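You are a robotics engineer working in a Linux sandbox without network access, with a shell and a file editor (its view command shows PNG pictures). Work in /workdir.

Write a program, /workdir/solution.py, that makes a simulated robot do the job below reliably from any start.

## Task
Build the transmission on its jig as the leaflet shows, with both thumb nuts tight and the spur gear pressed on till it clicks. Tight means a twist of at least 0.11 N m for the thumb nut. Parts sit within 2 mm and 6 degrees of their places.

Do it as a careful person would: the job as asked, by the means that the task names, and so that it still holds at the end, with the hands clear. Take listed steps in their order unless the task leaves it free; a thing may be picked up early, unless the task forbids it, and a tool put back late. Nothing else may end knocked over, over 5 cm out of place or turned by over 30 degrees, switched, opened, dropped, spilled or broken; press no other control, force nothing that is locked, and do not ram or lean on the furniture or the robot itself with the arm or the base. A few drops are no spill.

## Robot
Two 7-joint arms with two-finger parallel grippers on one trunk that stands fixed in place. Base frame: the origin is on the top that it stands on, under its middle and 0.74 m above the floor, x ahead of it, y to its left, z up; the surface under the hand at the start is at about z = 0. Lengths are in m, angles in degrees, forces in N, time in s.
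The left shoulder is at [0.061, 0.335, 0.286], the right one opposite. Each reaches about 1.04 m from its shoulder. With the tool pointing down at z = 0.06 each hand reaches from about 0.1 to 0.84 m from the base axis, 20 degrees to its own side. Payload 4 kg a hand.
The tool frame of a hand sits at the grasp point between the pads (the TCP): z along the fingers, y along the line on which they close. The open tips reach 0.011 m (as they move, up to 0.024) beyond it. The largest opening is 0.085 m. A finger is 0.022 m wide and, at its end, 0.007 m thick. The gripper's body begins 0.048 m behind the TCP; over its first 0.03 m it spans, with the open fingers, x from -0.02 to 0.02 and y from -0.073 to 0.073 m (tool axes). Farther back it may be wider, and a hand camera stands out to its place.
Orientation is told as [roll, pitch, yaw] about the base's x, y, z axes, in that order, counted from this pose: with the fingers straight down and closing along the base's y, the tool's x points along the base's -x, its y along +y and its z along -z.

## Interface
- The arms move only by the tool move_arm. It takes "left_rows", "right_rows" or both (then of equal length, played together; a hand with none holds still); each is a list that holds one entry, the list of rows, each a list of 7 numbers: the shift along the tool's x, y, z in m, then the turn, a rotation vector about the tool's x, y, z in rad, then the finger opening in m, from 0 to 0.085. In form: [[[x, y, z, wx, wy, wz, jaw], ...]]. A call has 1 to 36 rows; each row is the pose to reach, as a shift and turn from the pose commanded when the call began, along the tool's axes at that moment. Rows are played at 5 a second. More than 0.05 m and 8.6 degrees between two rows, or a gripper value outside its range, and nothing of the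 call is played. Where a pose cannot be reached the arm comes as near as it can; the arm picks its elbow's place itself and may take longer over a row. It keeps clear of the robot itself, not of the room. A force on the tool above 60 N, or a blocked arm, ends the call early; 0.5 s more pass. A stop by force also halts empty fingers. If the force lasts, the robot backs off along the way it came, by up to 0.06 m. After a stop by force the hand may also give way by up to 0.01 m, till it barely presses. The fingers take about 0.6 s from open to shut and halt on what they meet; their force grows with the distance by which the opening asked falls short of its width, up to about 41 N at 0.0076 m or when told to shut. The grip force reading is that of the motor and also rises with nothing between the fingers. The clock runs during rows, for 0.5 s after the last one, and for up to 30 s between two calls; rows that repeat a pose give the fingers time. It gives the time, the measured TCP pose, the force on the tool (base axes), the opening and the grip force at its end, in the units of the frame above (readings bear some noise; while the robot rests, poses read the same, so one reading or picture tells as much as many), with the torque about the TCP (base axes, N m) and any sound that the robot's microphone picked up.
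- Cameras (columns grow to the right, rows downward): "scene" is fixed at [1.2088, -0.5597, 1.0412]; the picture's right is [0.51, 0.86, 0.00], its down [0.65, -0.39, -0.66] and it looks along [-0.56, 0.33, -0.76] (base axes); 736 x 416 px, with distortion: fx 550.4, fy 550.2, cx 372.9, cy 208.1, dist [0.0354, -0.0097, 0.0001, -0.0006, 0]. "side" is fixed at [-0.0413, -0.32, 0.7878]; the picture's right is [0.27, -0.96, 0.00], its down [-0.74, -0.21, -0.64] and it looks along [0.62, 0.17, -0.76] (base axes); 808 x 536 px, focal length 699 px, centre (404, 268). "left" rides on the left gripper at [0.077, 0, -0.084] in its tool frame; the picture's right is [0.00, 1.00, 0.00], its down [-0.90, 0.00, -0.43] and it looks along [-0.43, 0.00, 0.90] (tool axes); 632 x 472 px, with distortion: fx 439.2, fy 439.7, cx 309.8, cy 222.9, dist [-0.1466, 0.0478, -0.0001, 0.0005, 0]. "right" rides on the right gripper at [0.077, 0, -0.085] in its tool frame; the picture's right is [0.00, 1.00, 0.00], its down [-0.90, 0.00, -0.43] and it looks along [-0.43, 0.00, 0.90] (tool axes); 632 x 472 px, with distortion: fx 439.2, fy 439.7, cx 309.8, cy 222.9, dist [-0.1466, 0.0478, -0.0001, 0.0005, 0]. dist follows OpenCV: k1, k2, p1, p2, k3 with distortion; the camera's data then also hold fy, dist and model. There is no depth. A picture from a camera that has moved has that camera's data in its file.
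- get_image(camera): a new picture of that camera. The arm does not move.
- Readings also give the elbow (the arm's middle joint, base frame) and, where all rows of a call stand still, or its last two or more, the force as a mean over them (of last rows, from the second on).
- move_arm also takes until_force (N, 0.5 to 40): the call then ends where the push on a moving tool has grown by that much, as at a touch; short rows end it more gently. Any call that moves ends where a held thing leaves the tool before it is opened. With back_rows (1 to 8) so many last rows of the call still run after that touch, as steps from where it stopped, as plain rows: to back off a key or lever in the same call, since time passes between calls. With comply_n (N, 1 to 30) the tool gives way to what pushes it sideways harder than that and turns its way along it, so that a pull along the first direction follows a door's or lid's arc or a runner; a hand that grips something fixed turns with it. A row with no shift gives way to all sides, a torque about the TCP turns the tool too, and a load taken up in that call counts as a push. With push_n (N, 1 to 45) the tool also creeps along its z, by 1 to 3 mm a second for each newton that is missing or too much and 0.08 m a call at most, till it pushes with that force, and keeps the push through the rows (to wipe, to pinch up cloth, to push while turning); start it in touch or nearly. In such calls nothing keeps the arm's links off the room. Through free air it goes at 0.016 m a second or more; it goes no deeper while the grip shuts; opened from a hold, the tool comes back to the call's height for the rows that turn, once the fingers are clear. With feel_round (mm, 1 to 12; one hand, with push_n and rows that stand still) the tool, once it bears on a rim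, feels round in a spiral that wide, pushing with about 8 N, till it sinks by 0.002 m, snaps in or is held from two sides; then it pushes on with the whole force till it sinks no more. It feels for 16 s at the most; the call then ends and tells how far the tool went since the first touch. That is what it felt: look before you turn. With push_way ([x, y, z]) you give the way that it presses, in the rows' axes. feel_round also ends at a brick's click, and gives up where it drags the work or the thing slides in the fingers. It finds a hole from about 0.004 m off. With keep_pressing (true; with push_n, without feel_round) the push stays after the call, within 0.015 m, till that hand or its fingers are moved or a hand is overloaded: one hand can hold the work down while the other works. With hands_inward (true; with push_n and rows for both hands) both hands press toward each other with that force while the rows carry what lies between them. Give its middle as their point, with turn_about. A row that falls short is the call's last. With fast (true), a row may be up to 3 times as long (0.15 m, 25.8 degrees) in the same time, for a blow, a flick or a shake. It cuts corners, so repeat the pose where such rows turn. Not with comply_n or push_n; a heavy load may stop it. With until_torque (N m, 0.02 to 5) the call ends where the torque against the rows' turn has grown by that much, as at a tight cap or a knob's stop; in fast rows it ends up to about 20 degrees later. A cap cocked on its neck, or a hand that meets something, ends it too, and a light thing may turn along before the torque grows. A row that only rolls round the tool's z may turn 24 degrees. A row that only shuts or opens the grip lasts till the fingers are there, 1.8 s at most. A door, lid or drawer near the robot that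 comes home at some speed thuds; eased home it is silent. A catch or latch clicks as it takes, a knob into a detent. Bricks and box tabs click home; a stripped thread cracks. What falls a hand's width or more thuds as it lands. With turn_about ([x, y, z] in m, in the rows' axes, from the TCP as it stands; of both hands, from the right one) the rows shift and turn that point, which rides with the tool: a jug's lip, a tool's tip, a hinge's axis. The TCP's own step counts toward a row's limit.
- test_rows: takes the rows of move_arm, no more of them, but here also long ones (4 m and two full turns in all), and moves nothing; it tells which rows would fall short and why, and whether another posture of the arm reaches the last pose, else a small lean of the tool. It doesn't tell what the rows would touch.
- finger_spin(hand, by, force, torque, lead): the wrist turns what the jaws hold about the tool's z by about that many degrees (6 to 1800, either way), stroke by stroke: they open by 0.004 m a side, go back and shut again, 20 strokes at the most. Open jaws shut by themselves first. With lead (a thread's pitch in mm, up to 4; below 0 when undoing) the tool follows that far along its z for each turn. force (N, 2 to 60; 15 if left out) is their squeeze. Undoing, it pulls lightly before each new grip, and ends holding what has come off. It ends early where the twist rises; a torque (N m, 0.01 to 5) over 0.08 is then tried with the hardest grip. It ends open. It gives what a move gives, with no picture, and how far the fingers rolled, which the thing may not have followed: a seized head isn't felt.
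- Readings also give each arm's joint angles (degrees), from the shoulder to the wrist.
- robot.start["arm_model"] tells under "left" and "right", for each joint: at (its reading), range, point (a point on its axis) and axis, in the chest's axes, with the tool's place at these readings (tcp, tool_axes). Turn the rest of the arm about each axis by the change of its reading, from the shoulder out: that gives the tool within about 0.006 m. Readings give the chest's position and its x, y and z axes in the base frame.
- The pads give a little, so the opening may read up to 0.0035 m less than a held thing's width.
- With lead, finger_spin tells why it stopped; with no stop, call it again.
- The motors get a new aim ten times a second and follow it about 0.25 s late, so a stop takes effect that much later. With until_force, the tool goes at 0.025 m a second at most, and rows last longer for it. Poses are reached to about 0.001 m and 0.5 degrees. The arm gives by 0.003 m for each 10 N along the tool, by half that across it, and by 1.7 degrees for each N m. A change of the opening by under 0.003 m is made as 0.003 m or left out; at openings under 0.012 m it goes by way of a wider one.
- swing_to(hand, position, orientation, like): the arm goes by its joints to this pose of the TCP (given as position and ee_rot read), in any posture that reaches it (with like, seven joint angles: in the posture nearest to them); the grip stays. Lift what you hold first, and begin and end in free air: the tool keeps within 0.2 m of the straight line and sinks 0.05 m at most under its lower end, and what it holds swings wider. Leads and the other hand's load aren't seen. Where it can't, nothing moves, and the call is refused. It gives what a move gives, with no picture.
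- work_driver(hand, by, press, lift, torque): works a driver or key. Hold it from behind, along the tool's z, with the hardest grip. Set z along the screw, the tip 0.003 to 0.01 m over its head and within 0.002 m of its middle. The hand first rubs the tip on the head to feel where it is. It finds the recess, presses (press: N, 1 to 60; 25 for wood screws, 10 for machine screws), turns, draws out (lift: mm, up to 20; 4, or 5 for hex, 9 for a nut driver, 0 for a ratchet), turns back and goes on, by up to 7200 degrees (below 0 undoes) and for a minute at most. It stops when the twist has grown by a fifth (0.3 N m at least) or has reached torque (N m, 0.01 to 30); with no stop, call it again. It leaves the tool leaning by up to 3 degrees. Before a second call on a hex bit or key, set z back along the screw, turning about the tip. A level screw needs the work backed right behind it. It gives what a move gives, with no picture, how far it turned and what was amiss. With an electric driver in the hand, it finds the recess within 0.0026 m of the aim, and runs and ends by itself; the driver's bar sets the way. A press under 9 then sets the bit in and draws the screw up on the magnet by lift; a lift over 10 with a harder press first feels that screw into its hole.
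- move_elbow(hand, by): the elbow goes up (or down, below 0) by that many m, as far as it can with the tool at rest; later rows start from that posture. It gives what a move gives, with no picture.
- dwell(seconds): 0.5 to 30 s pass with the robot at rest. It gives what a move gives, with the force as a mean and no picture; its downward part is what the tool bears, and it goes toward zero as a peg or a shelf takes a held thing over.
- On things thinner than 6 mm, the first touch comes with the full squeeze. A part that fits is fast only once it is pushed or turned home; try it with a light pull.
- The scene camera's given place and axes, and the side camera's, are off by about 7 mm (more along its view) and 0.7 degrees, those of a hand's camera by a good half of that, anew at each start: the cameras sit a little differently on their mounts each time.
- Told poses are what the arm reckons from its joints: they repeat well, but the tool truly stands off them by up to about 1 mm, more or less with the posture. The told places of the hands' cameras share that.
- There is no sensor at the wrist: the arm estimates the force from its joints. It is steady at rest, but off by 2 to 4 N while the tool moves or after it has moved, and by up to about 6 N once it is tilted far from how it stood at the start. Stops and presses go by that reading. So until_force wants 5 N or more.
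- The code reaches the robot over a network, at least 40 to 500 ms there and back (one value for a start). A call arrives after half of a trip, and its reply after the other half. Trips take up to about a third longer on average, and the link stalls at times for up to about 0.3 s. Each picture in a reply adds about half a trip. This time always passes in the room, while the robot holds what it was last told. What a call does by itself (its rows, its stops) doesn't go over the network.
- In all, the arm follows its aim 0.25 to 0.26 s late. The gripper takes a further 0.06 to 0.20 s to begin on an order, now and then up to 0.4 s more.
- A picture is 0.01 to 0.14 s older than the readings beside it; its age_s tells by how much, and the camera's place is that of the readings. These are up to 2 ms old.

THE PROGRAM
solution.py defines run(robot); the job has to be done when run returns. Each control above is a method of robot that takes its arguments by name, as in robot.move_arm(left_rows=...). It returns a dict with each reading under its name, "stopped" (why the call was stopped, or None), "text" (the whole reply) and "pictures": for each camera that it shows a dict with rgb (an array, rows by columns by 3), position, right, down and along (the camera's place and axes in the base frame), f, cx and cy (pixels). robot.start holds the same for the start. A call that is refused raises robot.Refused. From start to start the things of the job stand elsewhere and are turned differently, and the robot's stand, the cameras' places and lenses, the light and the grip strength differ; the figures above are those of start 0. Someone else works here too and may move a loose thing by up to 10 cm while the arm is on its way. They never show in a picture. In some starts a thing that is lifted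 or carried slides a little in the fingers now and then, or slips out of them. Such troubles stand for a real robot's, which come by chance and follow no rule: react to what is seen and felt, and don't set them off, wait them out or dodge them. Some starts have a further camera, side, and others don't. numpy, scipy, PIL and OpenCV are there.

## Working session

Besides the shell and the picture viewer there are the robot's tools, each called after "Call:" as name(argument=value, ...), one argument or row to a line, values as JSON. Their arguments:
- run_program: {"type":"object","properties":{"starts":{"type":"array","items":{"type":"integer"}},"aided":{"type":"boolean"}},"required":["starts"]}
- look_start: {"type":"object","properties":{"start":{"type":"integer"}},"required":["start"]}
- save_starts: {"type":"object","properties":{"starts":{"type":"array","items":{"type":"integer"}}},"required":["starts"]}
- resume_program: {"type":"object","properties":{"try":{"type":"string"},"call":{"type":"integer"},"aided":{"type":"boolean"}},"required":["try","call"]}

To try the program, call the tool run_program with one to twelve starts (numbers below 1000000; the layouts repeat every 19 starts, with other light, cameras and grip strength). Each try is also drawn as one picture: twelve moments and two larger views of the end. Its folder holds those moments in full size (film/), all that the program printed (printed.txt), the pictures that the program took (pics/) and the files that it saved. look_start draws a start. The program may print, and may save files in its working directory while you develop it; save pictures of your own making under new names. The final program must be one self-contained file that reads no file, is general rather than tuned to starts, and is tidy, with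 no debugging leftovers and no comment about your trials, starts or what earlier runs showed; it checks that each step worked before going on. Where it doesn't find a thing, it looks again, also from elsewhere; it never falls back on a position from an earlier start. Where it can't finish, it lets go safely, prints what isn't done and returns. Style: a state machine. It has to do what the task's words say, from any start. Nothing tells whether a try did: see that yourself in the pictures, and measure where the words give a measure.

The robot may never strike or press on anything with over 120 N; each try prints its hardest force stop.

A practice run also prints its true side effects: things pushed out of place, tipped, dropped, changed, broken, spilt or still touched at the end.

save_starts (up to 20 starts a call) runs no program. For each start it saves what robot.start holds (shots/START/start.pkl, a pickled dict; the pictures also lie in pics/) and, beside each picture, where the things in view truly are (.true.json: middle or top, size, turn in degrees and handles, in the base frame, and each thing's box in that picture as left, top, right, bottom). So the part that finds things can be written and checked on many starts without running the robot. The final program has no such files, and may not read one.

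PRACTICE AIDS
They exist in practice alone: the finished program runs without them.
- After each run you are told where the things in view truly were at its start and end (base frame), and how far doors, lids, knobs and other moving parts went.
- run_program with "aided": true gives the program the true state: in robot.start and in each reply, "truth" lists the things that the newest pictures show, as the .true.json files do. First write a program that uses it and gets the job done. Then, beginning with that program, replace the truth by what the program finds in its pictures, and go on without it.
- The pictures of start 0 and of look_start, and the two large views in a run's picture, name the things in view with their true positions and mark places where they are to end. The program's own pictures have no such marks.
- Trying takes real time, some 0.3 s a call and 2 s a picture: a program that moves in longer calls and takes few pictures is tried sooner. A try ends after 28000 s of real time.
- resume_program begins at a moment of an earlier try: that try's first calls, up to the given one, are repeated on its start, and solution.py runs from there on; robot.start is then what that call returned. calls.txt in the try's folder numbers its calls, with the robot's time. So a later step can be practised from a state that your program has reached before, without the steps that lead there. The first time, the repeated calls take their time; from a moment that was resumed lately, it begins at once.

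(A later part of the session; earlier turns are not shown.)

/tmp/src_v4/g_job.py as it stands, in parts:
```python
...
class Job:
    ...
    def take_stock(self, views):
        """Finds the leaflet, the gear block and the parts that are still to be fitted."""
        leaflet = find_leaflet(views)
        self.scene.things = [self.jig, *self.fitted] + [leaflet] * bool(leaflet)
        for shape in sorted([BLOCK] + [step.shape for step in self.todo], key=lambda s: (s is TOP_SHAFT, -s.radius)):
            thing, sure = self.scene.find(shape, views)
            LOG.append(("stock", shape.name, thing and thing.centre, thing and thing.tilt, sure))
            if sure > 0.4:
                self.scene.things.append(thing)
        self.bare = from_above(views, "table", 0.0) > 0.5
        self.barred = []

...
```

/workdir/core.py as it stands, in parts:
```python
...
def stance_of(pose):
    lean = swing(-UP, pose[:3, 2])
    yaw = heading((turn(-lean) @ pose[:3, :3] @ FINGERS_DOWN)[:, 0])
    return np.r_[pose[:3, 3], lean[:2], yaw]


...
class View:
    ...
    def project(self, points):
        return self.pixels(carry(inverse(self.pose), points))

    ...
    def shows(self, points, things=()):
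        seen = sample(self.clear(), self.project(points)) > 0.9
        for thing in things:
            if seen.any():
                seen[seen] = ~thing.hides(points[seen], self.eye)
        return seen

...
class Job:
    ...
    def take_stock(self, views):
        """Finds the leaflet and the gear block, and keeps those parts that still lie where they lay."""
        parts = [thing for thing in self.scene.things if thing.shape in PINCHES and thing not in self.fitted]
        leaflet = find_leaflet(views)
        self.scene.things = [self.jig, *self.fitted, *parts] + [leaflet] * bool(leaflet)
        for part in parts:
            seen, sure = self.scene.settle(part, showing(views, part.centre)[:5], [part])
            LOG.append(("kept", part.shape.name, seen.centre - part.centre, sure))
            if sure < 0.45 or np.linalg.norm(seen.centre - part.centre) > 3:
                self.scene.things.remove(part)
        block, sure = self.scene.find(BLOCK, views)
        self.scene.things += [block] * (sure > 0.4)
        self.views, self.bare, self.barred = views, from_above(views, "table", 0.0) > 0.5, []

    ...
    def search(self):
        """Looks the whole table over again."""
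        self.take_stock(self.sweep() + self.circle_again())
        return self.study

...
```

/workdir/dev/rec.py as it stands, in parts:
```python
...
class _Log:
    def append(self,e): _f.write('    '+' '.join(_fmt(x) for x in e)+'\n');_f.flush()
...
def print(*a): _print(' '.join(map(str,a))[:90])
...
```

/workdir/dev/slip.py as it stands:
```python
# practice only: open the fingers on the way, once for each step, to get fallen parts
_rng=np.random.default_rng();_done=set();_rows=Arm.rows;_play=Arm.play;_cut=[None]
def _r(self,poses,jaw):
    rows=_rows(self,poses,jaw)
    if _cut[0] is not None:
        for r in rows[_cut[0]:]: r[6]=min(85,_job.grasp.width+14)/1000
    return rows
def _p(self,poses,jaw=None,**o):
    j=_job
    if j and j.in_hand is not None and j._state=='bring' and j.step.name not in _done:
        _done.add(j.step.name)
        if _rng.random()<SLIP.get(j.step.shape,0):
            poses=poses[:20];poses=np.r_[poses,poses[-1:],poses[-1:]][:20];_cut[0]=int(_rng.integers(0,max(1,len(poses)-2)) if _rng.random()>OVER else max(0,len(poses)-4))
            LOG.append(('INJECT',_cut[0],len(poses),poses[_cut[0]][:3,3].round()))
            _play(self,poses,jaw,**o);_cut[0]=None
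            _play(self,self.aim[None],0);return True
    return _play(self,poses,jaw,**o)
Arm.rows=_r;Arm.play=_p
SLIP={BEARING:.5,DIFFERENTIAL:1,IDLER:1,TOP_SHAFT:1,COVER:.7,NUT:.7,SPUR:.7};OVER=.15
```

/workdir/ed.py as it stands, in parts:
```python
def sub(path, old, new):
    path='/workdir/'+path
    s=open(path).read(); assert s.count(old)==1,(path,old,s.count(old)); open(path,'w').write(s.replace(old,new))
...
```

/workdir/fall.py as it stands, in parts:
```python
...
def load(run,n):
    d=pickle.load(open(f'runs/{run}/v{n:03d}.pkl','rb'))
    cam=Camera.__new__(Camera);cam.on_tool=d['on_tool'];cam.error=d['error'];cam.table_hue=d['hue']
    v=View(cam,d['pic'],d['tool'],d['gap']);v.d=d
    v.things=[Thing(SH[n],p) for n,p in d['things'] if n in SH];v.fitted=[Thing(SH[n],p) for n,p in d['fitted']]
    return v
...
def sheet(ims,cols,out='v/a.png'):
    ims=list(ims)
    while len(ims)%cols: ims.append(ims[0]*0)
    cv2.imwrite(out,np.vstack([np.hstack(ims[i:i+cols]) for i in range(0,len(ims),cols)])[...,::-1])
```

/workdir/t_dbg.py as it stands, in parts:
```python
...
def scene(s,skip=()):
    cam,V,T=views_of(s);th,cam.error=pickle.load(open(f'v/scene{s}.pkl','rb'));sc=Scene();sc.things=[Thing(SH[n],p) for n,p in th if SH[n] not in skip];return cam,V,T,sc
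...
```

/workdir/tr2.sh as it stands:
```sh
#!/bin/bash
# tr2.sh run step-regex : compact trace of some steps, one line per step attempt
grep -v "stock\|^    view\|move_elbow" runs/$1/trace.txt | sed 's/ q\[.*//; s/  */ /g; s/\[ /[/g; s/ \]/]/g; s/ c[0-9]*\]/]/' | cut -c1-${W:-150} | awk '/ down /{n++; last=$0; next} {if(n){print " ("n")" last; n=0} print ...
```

Call:
run_program(
  starts=[0,2,7,9,14,17],
  aided=true,
)

```text
start 0: the program ran to its end; ended at 47 s after 37 calls; force stops 0; side effects: none; picture: runs/022_start0/film.png
truly, at the start (base frame, m): differential gear middle [0.257, -0.115, 0.025], turned 147.0 degrees; idler gear middle [0.556, -0.009, 0.02], turned 81.0 degrees; top shaft middle [0.456, -0.184, 0.03], turned 122.0 degrees; large ball bearing middle [0.394, -0.229, 0.004], turned -127.0 degrees; large ball bearing middle [0.502, 0.031, 0.004], turned -173.0 degrees; gear cover middle [0.683, -0.243, 0.01], turned -118.0 degrees; thumb nut middle [0.536, -0.234, 0.007], turned -145.0 degrees; thumb nut middle [0.569, 0.051, 0.007], turned -69.0 degrees; spur gear middle [0.755, -0.041, 0.008], turned -138.0 degrees; leaflet middle [0.561, 0.236, 0.133], turned -6.0 degrees; gear block middle [0.341, -0.025, 0.011], turned 25.0 degrees
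truly, at the end (base frame, m): differential gear middle [0.257, -0.115, 0.025], turned 147.0 degrees; idler gear middle [0.556, -0.009, 0.02], turned 81.0 degrees; top shaft middle [0.456, -0.184, 0.03], turned 122.0 degrees; large ball bearing middle [0.394, -0.229, 0.004], turned -127.0 degrees; large ball bearing middle [0.502, 0.031, 0.004], turned -173.0 degrees; gear cover middle [0.683, -0.243, 0.01], turned -118.0 degrees; thumb nut middle [0.536, -0.234, 0.007], turned -145.0 degrees; thumb nut middle [0.569, 0.051, 0.007], turned -69.0 degrees; spur gear middle [0.755, -0.041, 0.008], turned -138.0 degrees; gear block middle [0.341, -0.025, 0.011], turned 25.0 degrees; leaflet middle [0.561, 0.236, 0.133], turned -6.0 degrees
CRASH TypeError("can't multiply sequence by non-int of type 'numpy.bool'")

start 2: the program ran to its end; ended at 50 s after 37 calls; force stops 0; side effects: none; picture: runs/022_start2/film.png
truly, at the start (base frame, m): differential gear middle [0.337, -0.13, 0.029], turned 31.0 degrees; idler gear middle [0.438, -0.184, 0.02], turned -161.0 degrees; top shaft middle [0.242, -0.079, 0.03], turned -154.0 degrees; large ball bearing middle [0.501, 0.038, 0.004], turned 102.0 degrees; large ball bearing middle [0.554, 0.083, 0.004], turned -79.0 degrees; gear cover middle [0.772, -0.148, 0.01], turned -41.0 degrees; thumb nut middle [0.582, -0.197, 0.007], turned 18.0 degrees; thumb nut middle [0.651, -0.057, 0.007], turned 130.0 degrees; spur gear middle [0.856, 0.092, 0.008], turned -45.0 degrees; leaflet middle [0.573, 0.232, 0.133], turned -1.0 degrees; gear block middle [0.35, -0.025, 0.011], turned 0.0 degrees
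truly, at the end (base frame, m): differential gear middle [0.337, -0.13, 0.029], turned 31.0 degrees; idler gear middle [0.438, -0.184, 0.02], turned -161.0 degrees; top shaft middle [0.242, -0.079, 0.03], turned -154.0 degrees; large ball bearing middle [0.501, 0.038, 0.004], turned 102.0 degrees; large ball bearing middle [0.554, 0.083, 0.004], turned -79.0 degrees; gear cover middle [0.772, -0.148, 0.01], turned -41.0 degrees; thumb nut middle [0.582, -0.197, 0.007], turned 18.0 degrees; thumb nut middle [0.651, -0.057, 0.007], turned 130.0 degrees; spur gear middle [0.856, 0.092, 0.008], turned -45.0 degrees; gear block middle [0.35, -0.025, 0.011], turned 0.0 degrees; leaflet middle [0.573, 0.232, 0.133], turned -1.0 degrees
CRASH TypeError("can't multiply sequence by non-int of type 'numpy.bool'")

start 7: the program ran to its end; ended at 46 s after 38 calls; force stops 0; side effects: none; picture: runs/022_start7/film.png
truly, at the start (base frame, m): differential gear middle [0.307, -0.197, 0.029], turned 105.0 degrees; idler gear middle [0.379, -0.138, 0.02], turned -45.0 degrees; top shaft middle [0.303, -0.108, 0.03], turned 2.0 degrees; large ball bearing middle [0.628, -0.18, 0.004], turned -125.0 degrees; large ball bearing middle [0.685, -0.054, 0.004], turned -60.0 degrees; gear cover middle [0.762, -0.224, 0.01], turned -10.0 degrees; thumb nut middle [0.467, 0.017, 0.007], turned -97.0 degrees; thumb nut middle [0.4, -0.111, 0.007], turned -163.0 degrees; spur gear middle [0.501, -0.208, 0.008], turned 23.0 degrees; gear block middle [0.35, -0.025, 0.011], turned 0.0 degrees; leaflet middle [0.59, 0.192, 0.133], turned -2.0 degrees
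truly, at the end (base frame, m): differential gear middle [0.307, -0.197, 0.029], turned 105.0 degrees; idler gear middle [0.379, -0.138, 0.02], turned -45.0 degrees; top shaft middle [0.303, -0.108, 0.03], turned 2.0 degrees; large ball bearing middle [0.628, -0.18, 0.004], turned -125.0 degrees; large ball bearing middle [0.685, -0.054, 0.004], turned -60.0 degrees; gear cover middle [0.762, -0.224, 0.01], turned -10.0 degrees; thumb nut middle [0.467, 0.017, 0.007], turned -97.0 degrees; thumb nut middle [0.4, -0.111, 0.007], turned -163.0 degrees; spur gear middle [0.501, -0.208, 0.008], turned 23.0 degrees; gear block middle [0.35, -0.025, 0.011], turned 0.0 degrees; leaflet middle [0.59, 0.192, 0.133], turned -2.0 degrees
CRASH TypeError("can't multiply sequence by non-int of type 'numpy.bool'")

start 9: the program ran to its end; ended at 47 s after 37 calls; force stops 0; side effects: none; picture: runs/022_start9/film.png
truly, at the start (base frame, m): differential gear middle [0.4, -0.271, 0.029], turned 0.0 degrees; idler gear middle [0.263, -0.157, 0.02], turned -99.0 degrees; top shaft middle [0.516, -0.168, 0.03], turned 109.0 degrees; large ball bearing middle [0.578, -0.189, 0.004], turned -34.0 degrees; large ball bearing middle [0.293, 0.091, 0.004], turned -16.0 degrees; gear cover middle [0.695, -0.178, 0.01], turned 152.0 degrees; thumb nut middle [0.589, 0.0, 0.007], turned 156.0 degrees; thumb nut middle [0.485, -0.151, 0.007], turned 32.0 degrees; spur gear middle [0.869, -0.047, 0.008], turned -180.0 degrees; leaflet middle [0.646, 0.183, 0.133], turned 3.0 degrees; gear block middle [0.35, -0.025, 0.011], turned 0.0 degrees
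truly, at the end (base frame, m): differential gear middle [0.4, -0.271, 0.029], turned 0.0 degrees; idler gear middle [0.263, -0.157, 0.02], turned -99.0 degrees; top shaft middle [0.516, -0.168, 0.03], turned 109.0 degrees; large ball bearing middle [0.578, -0.189, 0.004], turned -34.0 degrees; large ball bearing middle [0.293, 0.091, 0.004], turned -16.0 degrees; gear cover middle [0.695, -0.178, 0.01], turned 152.0 degrees; thumb nut middle [0.589, 0.0, 0.007], turned 156.0 degrees; thumb nut middle [0.485, -0.151, 0.007], turned 32.0 degrees; spur gear middle [0.869, -0.047, 0.008], turned -180.0 degrees; gear block middle [0.35, -0.025, 0.011], turned 0.0 degrees; leaflet middle [0.646, 0.183, 0.133], turned 3.0 degrees
CRASH TypeError("can't multiply sequence by non-int of type 'numpy.bool'")

start 14: the program ran to its end; ended at 37 s after 37 calls; force stops 0; side effects: none; picture: runs/022_start14/film.png
truly, at the start (base frame, m): differential gear middle [0.188, 0.001, 0.029], turned -9.0 degrees; idler gear middle [0.293, -0.164, 0.02], turned 27.0 degrees; top shaft middle [0.528, -0.021, 0.038], turned -41.0 degrees; large ball bearing middle [0.397, 0.048, 0.004], turned 16.0 degrees; large ball bearing middle [0.456, -0.149, 0.004], turned -132.0 degrees; gear cover middle [0.663, -0.234, 0.01], turned -50.0 degrees; thumb nut middle [0.556, 0.043, 0.007], turned -165.0 degrees; thumb nut middle [0.81, -0.02, 0.007], turned 138.0 degrees; spur gear middle [0.798, -0.207, 0.008], turned -80.0 degrees; leaflet middle [0.61, 0.221, 0.133], turned 6.0 degrees; gear block middle [0.35, -0.025, 0.011], turned 0.0 degrees
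truly, at the end (base frame, m): differential gear middle [0.188, 0.001, 0.029], turned -9.0 degrees; idler gear middle [0.293, -0.164, 0.02], turned 27.0 degrees; top shaft middle [0.528, -0.021, 0.038], turned -41.0 degrees; large ball bearing middle [0.397, 0.048, 0.004], turned 16.0 degrees; large ball bearing middle [0.456, -0.149, 0.004], turned -132.0 degrees; gear cover middle [0.663, -0.234, 0.01], turned -50.0 degrees; thumb nut middle [0.556, 0.043, 0.007], turned -165.0 degrees; thumb nut middle [0.81, -0.02, 0.007], turned 138.0 degrees; spur gear middle [0.798, -0.207, 0.008], turned -80.0 degrees; gear block middle [0.35, -0.025, 0.011], turned 0.0 degrees; leaflet middle [0.61, 0.221, 0.133], turned 6.0 degrees
CRASH TypeError("can't multiply sequence by non-int of type 'numpy.bool'")

start 17: the program ran to its end; ended at 45 s after 38 calls; force stops 0; side effects: none; picture: runs/022_start17/film.png
truly, at the start (base frame, m): differential gear middle [0.213, 0.018, 0.029], turned -25.0 degrees; idler gear middle [0.519, -0.15, 0.015], turned 163.0 degrees; top shaft middle [0.432, -0.167, 0.03], turned 153.0 degrees; large ball bearing middle [0.408, -0.107, 0.004], turned -42.0 degrees; large ball bearing middle [0.403, -0.216, 0.004], turned -101.0 degrees; gear cover middle [0.75, -0.096, 0.01], turned -130.0 degrees; thumb nut middle [0.523, -0.181, 0.007], turned -2.0 degrees; thumb nut middle [0.758, 0.046, 0.007], turned -70.0 degrees; spur gear middle [0.664, 0.061, 0.008], turned -22.0 degrees; leaflet middle [0.463, 0.227, 0.133], turned -4.0 degrees; gear block middle [0.35, -0.025, 0.011], turned 0.0 degrees
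truly, at the end (base frame, m): differential gear middle [0.213, 0.018, 0.029], turned -25.0 degrees; idler gear middle [0.519, -0.15, 0.015], turned 163.0 degrees; top shaft middle [0.432, -0.167, 0.03], turned 153.0 degrees; large ball bearing middle [0.408, -0.107, 0.004], turned -42.0 degrees; large ball bearing middle [0.403, -0.216, 0.004], turned -101.0 degrees; gear cover middle [0.75, -0.096, 0.01], turned -130.0 degrees; thumb nut middle [0.523, -0.181, 0.007], turned -2.0 degrees; thumb nut middle [0.758, 0.046, 0.007], turned -70.0 degrees; spur gear middle [0.664, 0.061, 0.008], turned -22.0 degrees; gear block middle [0.35, -0.025, 0.011], turned 0.0 degrees; leaflet middle [0.463, 0.227, 0.133], turned -4.0 degrees
CRASH TypeError("can't multiply sequence by non-int of type 'numpy.bool'")
```

```bash
cd /workdir && python3 - <<'EOF'
from ed import *
G='src/g_job.py'
sub(G,'''        self.scene.things += [block] * (sure > 0.4)
''','''        if sure > 0.4:
            self.scene.things.append(block)
''')
EOF
python3 build.py dev/rec.py dev/slip.py; python3 -m pyflakes core.py 2>&1 | head
```

```text
1819 lines
python3.13: No module named pyflakes
```

Call:
run_program(
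  starts=[0,9],
  aided=true,
)

```text
start 0: the program ran to its end; ended at 1583 s after 1083 calls; force stops 0; side effects: tr shaft is still touched; picture: runs/023_start0/film.png
truly, at the start (base frame, m): differential gear middle [0.257, -0.115, 0.025], turned 147.0 degrees; idler gear middle [0.556, -0.009, 0.02], turned 81.0 degrees; top shaft middle [0.456, -0.184, 0.03], turned 122.0 degrees; large ball bearing middle [0.394, -0.229, 0.004], turned -127.0 degrees; large ball bearing middle [0.502, 0.031, 0.004], turned -173.0 degrees; gear cover middle [0.683, -0.243, 0.01], turned -118.0 degrees; thumb nut middle [0.536, -0.234, 0.007], turned -145.0 degrees; thumb nut middle [0.569, 0.051, 0.007], turned -69.0 degrees; spur gear middle [0.755, -0.041, 0.008], turned -138.0 degrees; leaflet middle [0.561, 0.236, 0.133], turned -6.0 degrees; gear block middle [0.341, -0.025, 0.011], turned 25.0 degrees
truly, at the end (base frame, m): differential gear middle [0.514, -0.07, 0.05], turned -121.0 degrees; idler gear middle [0.555, -0.07, 0.046], turned -168.0 degrees; top shaft middle [0.587, -0.155, 0.182], turned -163.0 degrees; large ball bearing middle [0.514, -0.07, 0.033], turned -139.0 degrees; large ball bearing middle [0.502, 0.031, 0.004], turned -173.0 degrees; gear cover middle [0.683, -0.243, 0.01], turned -118.0 degrees; thumb nut middle [0.536, -0.234, 0.007], turned -145.0 degrees; thumb nut middle [0.569, 0.051, 0.007], turned -69.0 degrees; spur gear middle [0.755, -0.041, 0.008], turned -138.0 degrees; gear block middle [0.341, -0.025, 0.011], turned 25.0 degrees; leaflet middle [0.561, 0.236, 0.133], turned -6.0 degrees
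differential gear: not in the fingers, which read 0.0 mm
differential gear: stopped in row 8 (right hand): the held thing left the tool
differential gear: not in the fingers, which read 0.0 mm
idler gear: not in the fingers, which read 0.0 mm
idler gear: the part has slid in the fingers
top shaft: not in the fingers, which read 0.0 mm
top shaft: not in the fingers, which read 0.0 mm
top shaft: not in the fingers, which read 18.7 mm
top shaft: not in the fingers, which read 18.7 mm
top shaft: not in the fingers, which read 18.7 mm
top shaft: not in the fingers, which read 18.7 mm
top shaft: not in the fingers, which read 18.7 mm
top shaft: not in the fingers, which read 18.7 mm
top shaft: not in the fingers, which read 18.7 mm
top shaft: not in the fingers, which read 18.7 mm
top shaft: not in the fingers, which read 18.7 mm
Not done: top shaft, cover, first thumb nut, second thumb nut, upper bearing, spur gear

start 9: the program ran to its end; ended at 782 s after 493 calls; force stops 0; side effects: none; picture: runs/023_start9/film.png
truly, at the start (base frame, m): differential gear middle [0.4, -0.271, 0.029], turned 0.0 degrees; idler gear middle [0.263, -0.157, 0.02], turned -99.0 degrees; top shaft middle [0.516, -0.168, 0.03], turned 109.0 degrees; large ball bearing middle [0.578, -0.189, 0.004], turned -34.0 degrees; large ball bearing middle [0.293, 0.091, 0.004], turned -16.0 degrees; gear cover middle [0.695, -0.178, 0.01], turned 152.0 degrees; thumb nut middle [0.589, 0.0, 0.007], turned 156.0 degrees; thumb nut middle [0.485, -0.151, 0.007], turned 32.0 degrees; spur gear middle [0.869, -0.047, 0.008], turned -180.0 degrees; leaflet middle [0.646, 0.183, 0.133], turned 3.0 degrees; gear block middle [0.35, -0.025, 0.011], turned 0.0 degrees
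truly, at the end (base frame, m): differential gear middle [0.4, -0.271, 0.029], turned 0.0 degrees; idler gear middle [0.263, -0.157, 0.02], turned -99.0 degrees; top shaft middle [0.516, -0.168, 0.03], turned 109.0 degrees; large ball bearing middle [0.532, -0.061, 0.038], turned -130.0 degrees; large ball bearing middle [0.399, -0.123, 0.004], turned -166.0 degrees; gear cover middle [0.695, -0.178, 0.01], turned 152.0 degrees; thumb nut middle [0.589, 0.0, 0.007], turned 156.0 degrees; thumb nut middle [0.485, -0.151, 0.007], turned 32.0 degrees; spur gear middle [0.869, -0.047, 0.008], turned -180.0 degrees; gear block middle [0.35, -0.025, 0.011], turned 0.0 degrees; leaflet middle [0.646, 0.183, 0.133], turned 3.0 degrees
lower bearing: not in the fingers, which read 0.0 mm
lower bearing: the part has slid in the fingers
lower bearing: no way to the seat
lower bearing: not in the fingers, which read 0.0 mm
lower bearing: the part has slid in the fingers
lower bearing: no way to the seat
lower bearing: no way to the seat
lower bearing: the part has slid in the fingers
lower bearing: no way to the seat
lower bearing: no way to the seat
lower bearing: no way to the seat
Not done: lower bearing, differential gear, idler gear, top shaft, cover, first thumb nut,
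```

```bash
cd /workdir; W=130 N=70 ./tr2.sh 023_start0 "differential|idler|top shaft" | cut -c1-420
```

```text
[37 t48] lower bearing: study | pose [257.14 -114.58 25.63] 41.86 0.83 0.95 -0.00 2.50 | pose [256.89 -114.81 25.74] 40.63 0.80 0.95 0.20 2.67 | pose [262.05 -108.68 17.53] 137.31 0.68 0.91 -0.54 1.59 | pose [262.07 -108.75 21.13] 126.01 0.44 0.87 -0.04 1.48 | pose [259.6 -113.1 24.85] 22.86 0.54 0.76 -0.23 1.44 | pose [259.66 -113.41 25.71] 40.51 0.39 0.79 0.20 1.59 | pose [261.75 -110.83 27.05] 13.91 0.45 0.67 -0.0
[93 t145] differential gear: choose | grasp [252. -120. 58. -0. 0. -129.] 11.10 27.10 0.00 59.60
[95 t149] differential gear: inspect | seen [0.06 -0.49 -0.05] 40.67 0.87
[97 t150] differential gear: pick | ! 103 move_arm stopped in row 5 (right hand): the held thing left the tool; the commanded pose is now the measured one | TROUBLE Trouble not in the fingers, which read 0.0 mm
[103 t160] differential gear: recover | jig [-0.11 -0.01 -0.19] -0.06 0.88 | check [0.94 -0.49 1.36] 0.57 0.29 0.07 | jig [0.29 -0.7 -0.02] -0.03 0.90 | check [-0.71 -0.85 2.01] 0.90 0.20 0.06
[114 t174] differential gear: search | kept cover [0.04 -0.36 -0.07] 0.88 | kept spur gear [0.45 0.4 -0.05] 0.95 | kept idler gear [0.12 0.01 0.03] 0.81 | kept bearing [0.13 0.2 0.05] 0.97 | kept thumb nut [0.2 -0.05 -0.08] 0.93 | kept thumb nut [0.23 0.15 -0.01] 0.94 | kept top shaft [0.08 0.22 -0.03] 0.78
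[150 t218] differential gear: study | pose [247.32 -147.7 25.19] 41.67 0.80 0.97 -0.00 2.47 | pose [247.1 -148.15 25.69] 40.56 0.76 0.97 0.20 2.65 | pose [248.72 -140.26 16.92] 137.92 0.66 0.94 -0.62 1.53 | pose [248.9 -140.42 21.12] 125.95 0.42 0.90 -0.10 1.44 | pose [248.06 -145.4 25.98] 17.30 0.56 0.80 -0.17 1.56 | pose [248.42 -145.69 28.91] 0.03 0.43 0.74 0.02 1.46 | pose [250.5 -145.36 23.06] 143.82 0.46 0.73 -
[163 t247] differential gear: choose | grasp [250. -156. 58. 2. 10. 68.] 11.10 27.10 0.00 62.11
[167 t262] differential gear: inspect | seen [0.37 0.42 0.01] 40.60 0.68
[169 t263] differential gear: pick
[175 t273] differential gear: set_down | ! 178 move_arm stopped in row 8 (right hand): the held thing left the tool; the commanded pose is now the measured one | TROUBLE Trouble stopped in row 8 (right hand): the held thing left the tool
[178 t281] differential gear: recover | jig [-0.1 -0.09 -0.18] -0.04 0.88 | check [0.48 -0.38 5.06] 1.04 0.29 0.09 | jig [0.43 -0.7 -0.08] -0.05 0.91 | check [-0.59 -0.75 2.52] 1.08 0.23 0.05
[189 t297] differential gear: search | kept cover [0.1 0.29 -0.03] 0.89 | kept spur gear [0.11 0.49 -0.12] 0.96 | kept idler gear [-0.03 0.05 0.01] 0.80 | kept bearing [0.02 0.07 0.] 0.96 | kept thumb nut [0.25 0.13 -0.] 0.95 | kept thumb nut [0.04 0.24 -0.09] 0.94 | kept top shaft [0.08 0.06 -0.03] 0.82
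[225 t341] differential gear: study | pose [350.05 -97.87 21.39] 125.41 0.74 0.94 -0.00 2.30 | pose [349.83 -97.86 21.18] 125.95 0.75 0.95 0.20 2.50 | pose [341.06 -100.31 28.2] 54.86 0.68 0.87 -0.00 2.05 | pose [340.71 -100.31 25.8] 40.51 0.49 0.76 0.07 1.58 | pose [350.66 -100.6 20.79] 131.43 0.45 0.81 -0.03 1.46 | pose [350.82 -100.41 21.09] 126.04 0.43 0.81 0.20 1.66 | pose [343.74 -97.85 27.92] 34.55 0.46 0.75 -
[238 t369] differential gear: choose | grasp [354. -101. 39. 8. 29. -171.] 51.60 67.60 40.50 113.91
[241 t380] differential gear: inspect | seen [-1.1 -0.08 -0.06] 125.97 0.91
[243 t382] differential gear: pick
[249 t392] differential gear: set_down | (5) down [-0.05 -0.55 -1.96] [-0.3 -0.3 3.6] | stood [677. -140. 30. 51. -29. -120.] [-0.05 -0.55 -1.96] 40.50
[260 t410] differential gear: choose | grasp [691. -116. 58. -5. 3. -120.] 11.10 27.10 0.00 58.47
[262 t414] differential gear: inspect | seen [3. -0.99 -0.03] 40.52 0.71
[264 t415] differential gear: choose | grasp [687. -127. 30. -4. 3. -124.] 51.60 67.60 0.00 56.31
[266 t418] differential gear: inspect | seen [-1.09 -0.57 -0.04] 40.54 0.85
[268 t420] differential gear: pick
[274 t430] differential gear: set_down | (5) down [-0.02 -0.06 0.12] [0.5 1.4 5.1] | stood [377. -224. 30. 31. 18. -60.] [0.28 -0.26 0.12] 0.00
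[285 t448] differential gear: choose | grasp [374. -220. 60. 0. -0. -60.] 11.10 27.10 -1.00 1.43
[287 t450] differential gear: inspect | seen [-0.06 0.03 -0.03] 0.01 0.59
[289 t451] differential gear: pick
[295 t461] differential gear: bring | INJECT 16 19 [514. -70. 142.] | TROUBLE Trouble not in the fingers, which read 0.0 mm
[298 t468] differential gear: recover | jig [-0.08 0.11 -0.15] -0.10 0.88 | check [0.73 0.6 1.61] 0.48 0.67 0.67
[305 t475] differential gear: press | (4) down [0.48 0. -0.5] [-1.8 -1.1 8.] | pressed -0.50 [-2.1 -1.8 8.] 
[315 t489] differential gear: check | jig [-0.03 -0.09 -0.15] -0.06 0.88 | check [0.64 0.61 1.54] 0.58 0.72 0.72
[319 t492] idler gear: choose | grasp [556. -8. 54. -0. 0. -120.] 8.00 24.00 -1 5.61
[321 t496] idler gear: inspect | seen [0.59 0.24 0.03] 0.03 0.68
[323 t498] idler gear: pick
[329 t508] idler gear: bring | INJECT 14 17 [554. -69. 132.] | TROUBLE Trouble not in the fingers, which read 0.0 mm
[332 t514] idler gear: recover | jig [0.01 0.28 -0.04] -0.06 0.95 | check [0.59 -0.56 -0.58] 0.16 0.16 0.00 | jig [0.87 -0.27 -0.08] -0.05 0.94 | check [0.51 0.69 -1.2] 0.41 0.16 0.00
[343 t526] idler gear: search | kept cover [0.34 0.02 -0.01] 0.90 | kept spur gear [0.24 0.19 -0.13] 0.96 | kept bearing [0.04 0.01 0.05] 0.97 | kept thumb nut [0.07 0.13 -0.01] 0.94 | kept thumb nut [0.05 0.03 -0.04] 0.94 | kept top shaft [0.14 0.19 -0.02] 0.82
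[379 t569] idler gear: study | pose [593.54 78.89 15.76] 90.06 0.77 0.94 -0.01 2.15 | pose [593.41 78.87 14.61] 90.00 0.79 0.93 0.19 2.31 | pose [592.64 79.57 16.1] 96.31 0.60 0.88 -0.00 1.69 | pose [592.28 79.56 14.45] 90.04 0.46 0.86 0.16 1.61 | pose [591.89 78.98 16.99] 17.09 0.54 0.73 -0.17 1.29 | pose [591.83 78.96 19.93] 0.01 0.50 0.67 0.02 1.33 | pose [591.45 79.49 15.37] 153.33 0.56 0.72 -0.25 1.21 | pose [59
[392 t598] idler gear: choose | grasp [599. 78. 29. -0. -0. 171.] 29.00 45.00 49 98.39
[394 t605] idler gear: inspect | seen [-0.76 0.35 0.01] 90.00 0.77
[396 t606] idler gear: pick
[402 t617] idler gear: set_down | (5) down [0.23 -0.05 -1.74] [-1.4 -0.3 3.7] | stood [447. -273. 31. 40. 7. -80.] [0.13 -0.15 -1.74] 49.00
[413 t635] idler gear: choose | grasp [442. -243. 38. -48. -9. -110.] 8.00 24.00 -1 17.66
[415 t640] idler gear: inspect | seen [0.18 -0.02 -0.03] 48.99 0.73
[417 t641] idler gear: pick
[423 t652] idler gear: bring
[425 t656] idler gear: offer | slid inf | TROUBLE Trouble the part has slid in the fingers
[428 t660] idler gear: recover
[430 t664] idler gear: set_down | (5) down [0.06 -0.03 -0.12] [-1.4 -0.4 5.] | stood [398. -124. 54. 0. 0. 180.] [-0.04 -0.03 -0.12] 0.00
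[441 t680] idler gear: choose | grasp [398. -124. 54. 0. -0. -180.] 8.00 24.00 -1 0.02
[443 t682] idler gear: inspect | seen [-0.11 0.27 -0.] 0.02 0.79
[445 t683] idler gear: pick
[451 t693] idler gear: bring
[453 t697] idler gear: offer | slid 3.00 | jig [-0.18 -0.21 -0.01] -0.07 0.96 | (6) down [0.36 0.14 1.81] [-1.5 -0.8 10.] | height 27.81
[467 t716] idler gear: press | (4) down [0.47 0.08 -0.23] [0.7 -0.3 8.8] | pressed -0.23 [1.7 -2.9 8.8] 
[477 t729] idler gear: check | jig [0.01 0.13 -0.12] -0.06 0.96 | check [0.66 -0.4 -0.32] 1.03 0.64 0.64
[481 t732] top shaft: choose | grasp [456. -183. 55. -0. 0. 180.] 9.90 25.90 -1 0.01
[483 t735] top shaft: inspect | seen [-1.66 -0.25 0.] 0.01 0.75
[485 t737] top shaft: pick
[491 t746] top shaft: bring | INJECT 1 13 [437. -192. 203.] | ! 493 move_arm heard: thud | TROUBLE Trouble not in the fingers, which read 0.0 mm
[494 t752] top shaft: recover | jig [0.14 0.05 -0.07] -0.05 0.95 | check [0.65 -0.7 -0.61] 1.12 0.40 0.00 | jig [0.99 -0.49 -0.07] -0.05 0.91 | check [0.34 -0.21 1.7] 0.08 0.38 0.00
[505 t765] top shaft: search | kept cover [0.28 -0.49 -0.07] 0.88 | kept spur gear [0.69 0.45 -0.04] 0.96 | kept bearing [0.17 0.03 0.03] 0.97 | kept thumb nut [0.26 -0.22 -0.08] 0.91 | kept thumb nut [0.71 -0.79 0.] 0.94
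[541 t810] top shaft: study | pose [401.99 -244.08 10.11] 90.73 0.74 0.83 -0.00 1.85 | pose [401.93 -244.12 10.48] 90.00 0.75 0.84 0.20 2.06 | pose [401.39 -245.41 13.04] 69.61 0.52 0.62 -0.13 1.16 | pose [401.84 -244.24 10.49] 90.00 0.75 0.84 0.07 1.93 | pose [412.22 -227.25 9.16] 97.31 0.17 0.42 -0.00 0.65 | pose [412.6 -226.92 10.44] 89.98 0.19 0.42 0.19 0.86 | pose [403.92 -240.53 21.2] 36.33 0.35 0.51 -0.27 0.69
[554 t838] top shaft: choose | grasp [395. -265. 32. 43. -15. 49.] 9.90 25.90 0 86.90
[557 t851] top shaft: inspect | seen [-0.7 -2.25 -0.02] 89.98 0.79
[559 t852] top shaft: pick | ! 565 move_arm stopped in row 5 (right hand): the held thing left the tool; the commanded pose is now the measured one | TROUBLE Trouble not in the fingers, which read 0.0 mm
[565 t862] top shaft: recover | jig [0.31 -0.03 -0.14] -0.02 0.96 | check [0.64 -0.54 -1.05] 0.43 0.42 0.00 | jig [0.82 -0.48 0.] -0.09 0.91 | check [0.08 0.02 2.27] 0.33 0.36 0.00
[576 t879] top shaft: search | kept cover [-0.39 0.6 -0.04] 0.89 | kept spur gear [-0.03 0.41 -0.14] 0.97 | kept bearing [-0.04 0.17 0.01] 0.97 | kept thumb nut [-0.06 0.05 -0.03] 0.94 | kept thumb nut [0.4 -0.45 -0.09] 0.93
[612 t924] top shaft: study | pose [587.27 -153.42 10.38] 89.60 0.80 0.86 -0.00 1.91 | pose [587.19 -153.38 10.5] 90.01 0.79 0.86 0.20 2.10 | pose [588.01 -153.85 8.4] 104.47 0.58 0.75 -0.06 1.44 | pose [587.24 -153.46 10.48] 89.99 0.79 0.86 0.11 2.01 | pose [587.97 -156.38 18.34] 49.08 0.49 0.52 -0.19 0.95 | pose [588.21 -156.18 10.5] 89.99 0.56 0.75 -0.46 0.98 | pose [593.38 -170.83 9.15] 104.29 0.19 0.49 -0.00 0.7
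[625 t954] top shaft: choose | grasp [590. -163. 28. -0. -0. -74.] 21.00 37.00 90 107.22
```

```bash
cd /workdir && W=130 N=30 ./tr2.sh 023_start9 "bearing" | sed 's/| pose[^|]*//g' | cut -c1-420
```

```text
[0 t0] lower bearing: prepare
[1 t0] lower bearing: survey | calibrated [1.35 1.18 -1.33 0.15 -0.04 -0.19 513.77 -69.86 -0.02] 5 1.05
[37 t47] lower bearing: study
[37 t47] lower bearing: choose | grasp [578. -188. 27. -0. 0. 75.] 27.50 43.50 -1 0.46
[39 t64] lower bearing: inspect | seen [0.4 -0.26 -0.01] 0.01 0.96
[41 t66] lower bearing: pick | hold [0.19 -0.35 0.04] 0.01 0.99
[47 t76] lower bearing: bring | INJECT 13 16 [514. -70. 106.] | TROUBLE Trouble not in the fingers, which read 0.0 mm
[50 t81] lower bearing: recover | jig [-0.26 -0.01 -0.22] 0.02 0.96 | check [0.03 -0.76 1.66] 0.22 0.39 0.11 | jig [0.27 -0.56 -0.09] -0.00 0.89 | check [-0.56 0.52 2.74] 0.32 0.34 0.09
[61 t94] lower bearing: search | kept cover [0.13 -0.03 -0.12] 0.88 | kept differential gear [-0.54 -0.46 -0.09] 0.90 | kept spur gear [0.62 -0.09 -0.] 1.00 | kept idler gear [0.17 -0.43 -0.] 0.00 | kept bearing [2.16 -1.14 -0.01] 0.70 | kept thumb nut [0.13 0.16 -0.01] 0.94 | kept thumb nut [0.11 0.08 -0.03] 0.88 | kept top shaft [-0.18 -0.37 0.04] 0.75
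[97 t136] lower bearing: study | located idler gear [530. -64. 49.] None None 0.00 | located idler gear [302. -16. 36.86] [327.87 -7.11 14.47] 90.00 0.00 | located idler gear [394. -16. 36.86] [414.36 -6.07 14.51] 127.00 0.01 | located bearing [530. -64. 49.] [530.33 -62.95 38.09] 0.01 0.95
[150 t251] lower bearing: choose | grasp [294. 91. 27. 0. -0. 105.] 27.50 43.50 -1 0.64
[152 t272] lower bearing: inspect | seen [-0.13 0.55 -0.01] 0.00 0.94
[154 t273] lower bearing: pick | hold [-0.2 0.04 0.04] 0.01 0.99
[160 t283] lower bearing: bring
[162 t288] lower bearing: offer | slid 0.00 | jig [-0.23 0.04 -0.22] -0.04 0.94 | (2) down [0.18 0.75 12.97] [-2. -0.4 8.5] | height 41.97
[171 t300] lower bearing: offer | slid 0.00 | jig [-0.37 -0.11 -0.23] -0.06 0.92 | (2) down [0.34 0. 13.08] [-1.4 -1.4 8.2] | height 42.08
[180 t310] lower bearing: offer | slid 0.00 | jig [-0.4 -0.17 -0.29] -0.08 0.91 | (4) down [0.05 0.76 6.14] [-3.8 -0.6 8.6] | height 35.15
[191 t322] lower bearing: offer | slid 8.06 | hold [0.02 0.1 2.77] 0.35 0.44 | TROUBLE Trouble the part has slid in the fingers
[194 t325] lower bearing: recover
[196 t329] lower bearing: set_down | (2) down [1.54 0.47 4.45] [1.4 0.3 2.8] | stood [398. -124. 27. 0. -0. -160.] [1.64 0.57 4.45] 0.00
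[204 t340] lower bearing: choose | grasp [398. -124. 27. 0. -0. -160.] 27.50 43.50 -1 0.01
[206 t343] lower bearing: inspect | seen [1.29 -0. -0.01] 0.00 0.94
[208 t345] lower bearing: pick | hold [-0.62 0.09 0.05] 0.00 0.98
[214 t354] lower bearing: bring | TROUBLE Trouble no way to the seat
[214 t354] lower bearing: recover | ! 215 move_arm stopped in row 4 (right hand): the held thing left the tool; the commanded pose is now the measured one
[216 t357] lower bearing: set_down | TROUBLE Trouble not in the fingers, which read 0.0 mm
[218 t359] lower bearing: recover | jig [-0.03 -0.01 -0.22] 0.01 0.96 | check [-0.64 -0.86 1.07] 0.02 0.40 0.14 | jig [0.16 -0.51 -0.14] -0.00 0.89 | check [-0.88 -0.57 -0.08] 0.17 0.48 0.13
[229 t372] lower bearing: search | kept cover [0.43 0.32 -0.08] 0.90 | kept differential gear [0.56 -0.11 -0.] 0.95 | kept spur gear [-0.14 0.36 -0.06] 0.96 | kept thumb nut [0.08 0.18 -0.04] 0.94 | kept thumb nut [0.15 0.19 -0.03] 0.92 | kept top shaft [-0.14 -0.25 0.03] 0.76 | kept bearing [0.72 1.09 -0.06] 0.84
[265 t415] lower bearing: study | located idler gear [530. -60. 49.] None None 0.00 | located idler gear [262. -156. 15.] [262.82 -157.18 20.03] 0.02 0.74 | located bearing [530. -60. 49.] None None 0.00 | located bearing [402. -84. 15.] [397.71 -84.73 4.02] 0.00 0.94
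[318 t532] lower bearing: choose | grasp [398. -85. 27. 0. -0. 77.] 27.50 43.50 -1 0.61
```

```bash
cd /workdir && cat > t_a.py <<'EOF'
from fall import *
def views(run,pat):
    out=[];on=False
    for l in open(f'runs/{run}/trace.txt'):
        if l.startswith('['): on=bool(re.search(pat,l))
        elif on and l.startswith('    view'): out.append(int(l.split()[1]))
    return out
if __name__=='__main__':
    ims=[]
    for n in views('023_start9',r'^\[61 '):
        v=load('023_start9',n);c=np.array([263,-157,20.]);print(n,v.shows(c[None]),v.project(c[None]),stance_of(v.tool).round())
        if n<views('023_start9',r'^\[61 ')[2]: ims.append((255*(v.rgb/255)**.8).astype(np.uint8))
    for n in views('023_start0',r'^\[(417|425|445|453) '):
        v=load('023_start0',n);ims.append((255*(v.rgb/255)**.8).astype(np.uint8))
    sheet(ims,3)
EOF
python3 t_a.py
```

```text
13 [ True] [[373.9 236.8]] [ 260. -210.  271.    0.   20.    0.]
14 [ True] [[385.9   6.3]] [ 350. -210.  270.   -0.    0.    0.]
15 [False] [[ 405.2 -286.1]] [ 520. -210.  270.   -0.    0.    0.]
16 [False] [[ 490.4 -288.6]] [ 659. -210.  261.    0.   -5.    0.]
17 [False] [[ 911.3 -378.7]] [ 760. -210.  241.    0.  -22.   -0.]
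18 [False] [[  28.9 -296. ]] [501. -71. 172.  -0.  -5.  -0.]
19 [False] [[-41.5 386.7]] [ 545.  -66.  179.   11.   -2. -100.]
20 [False] [[449.9 455.6]] [584. -78. 172.   1.   4. 170.]
21 [False] [[755.3  -2.1]] [542. -76. 179. -10.   2.  80.]
```

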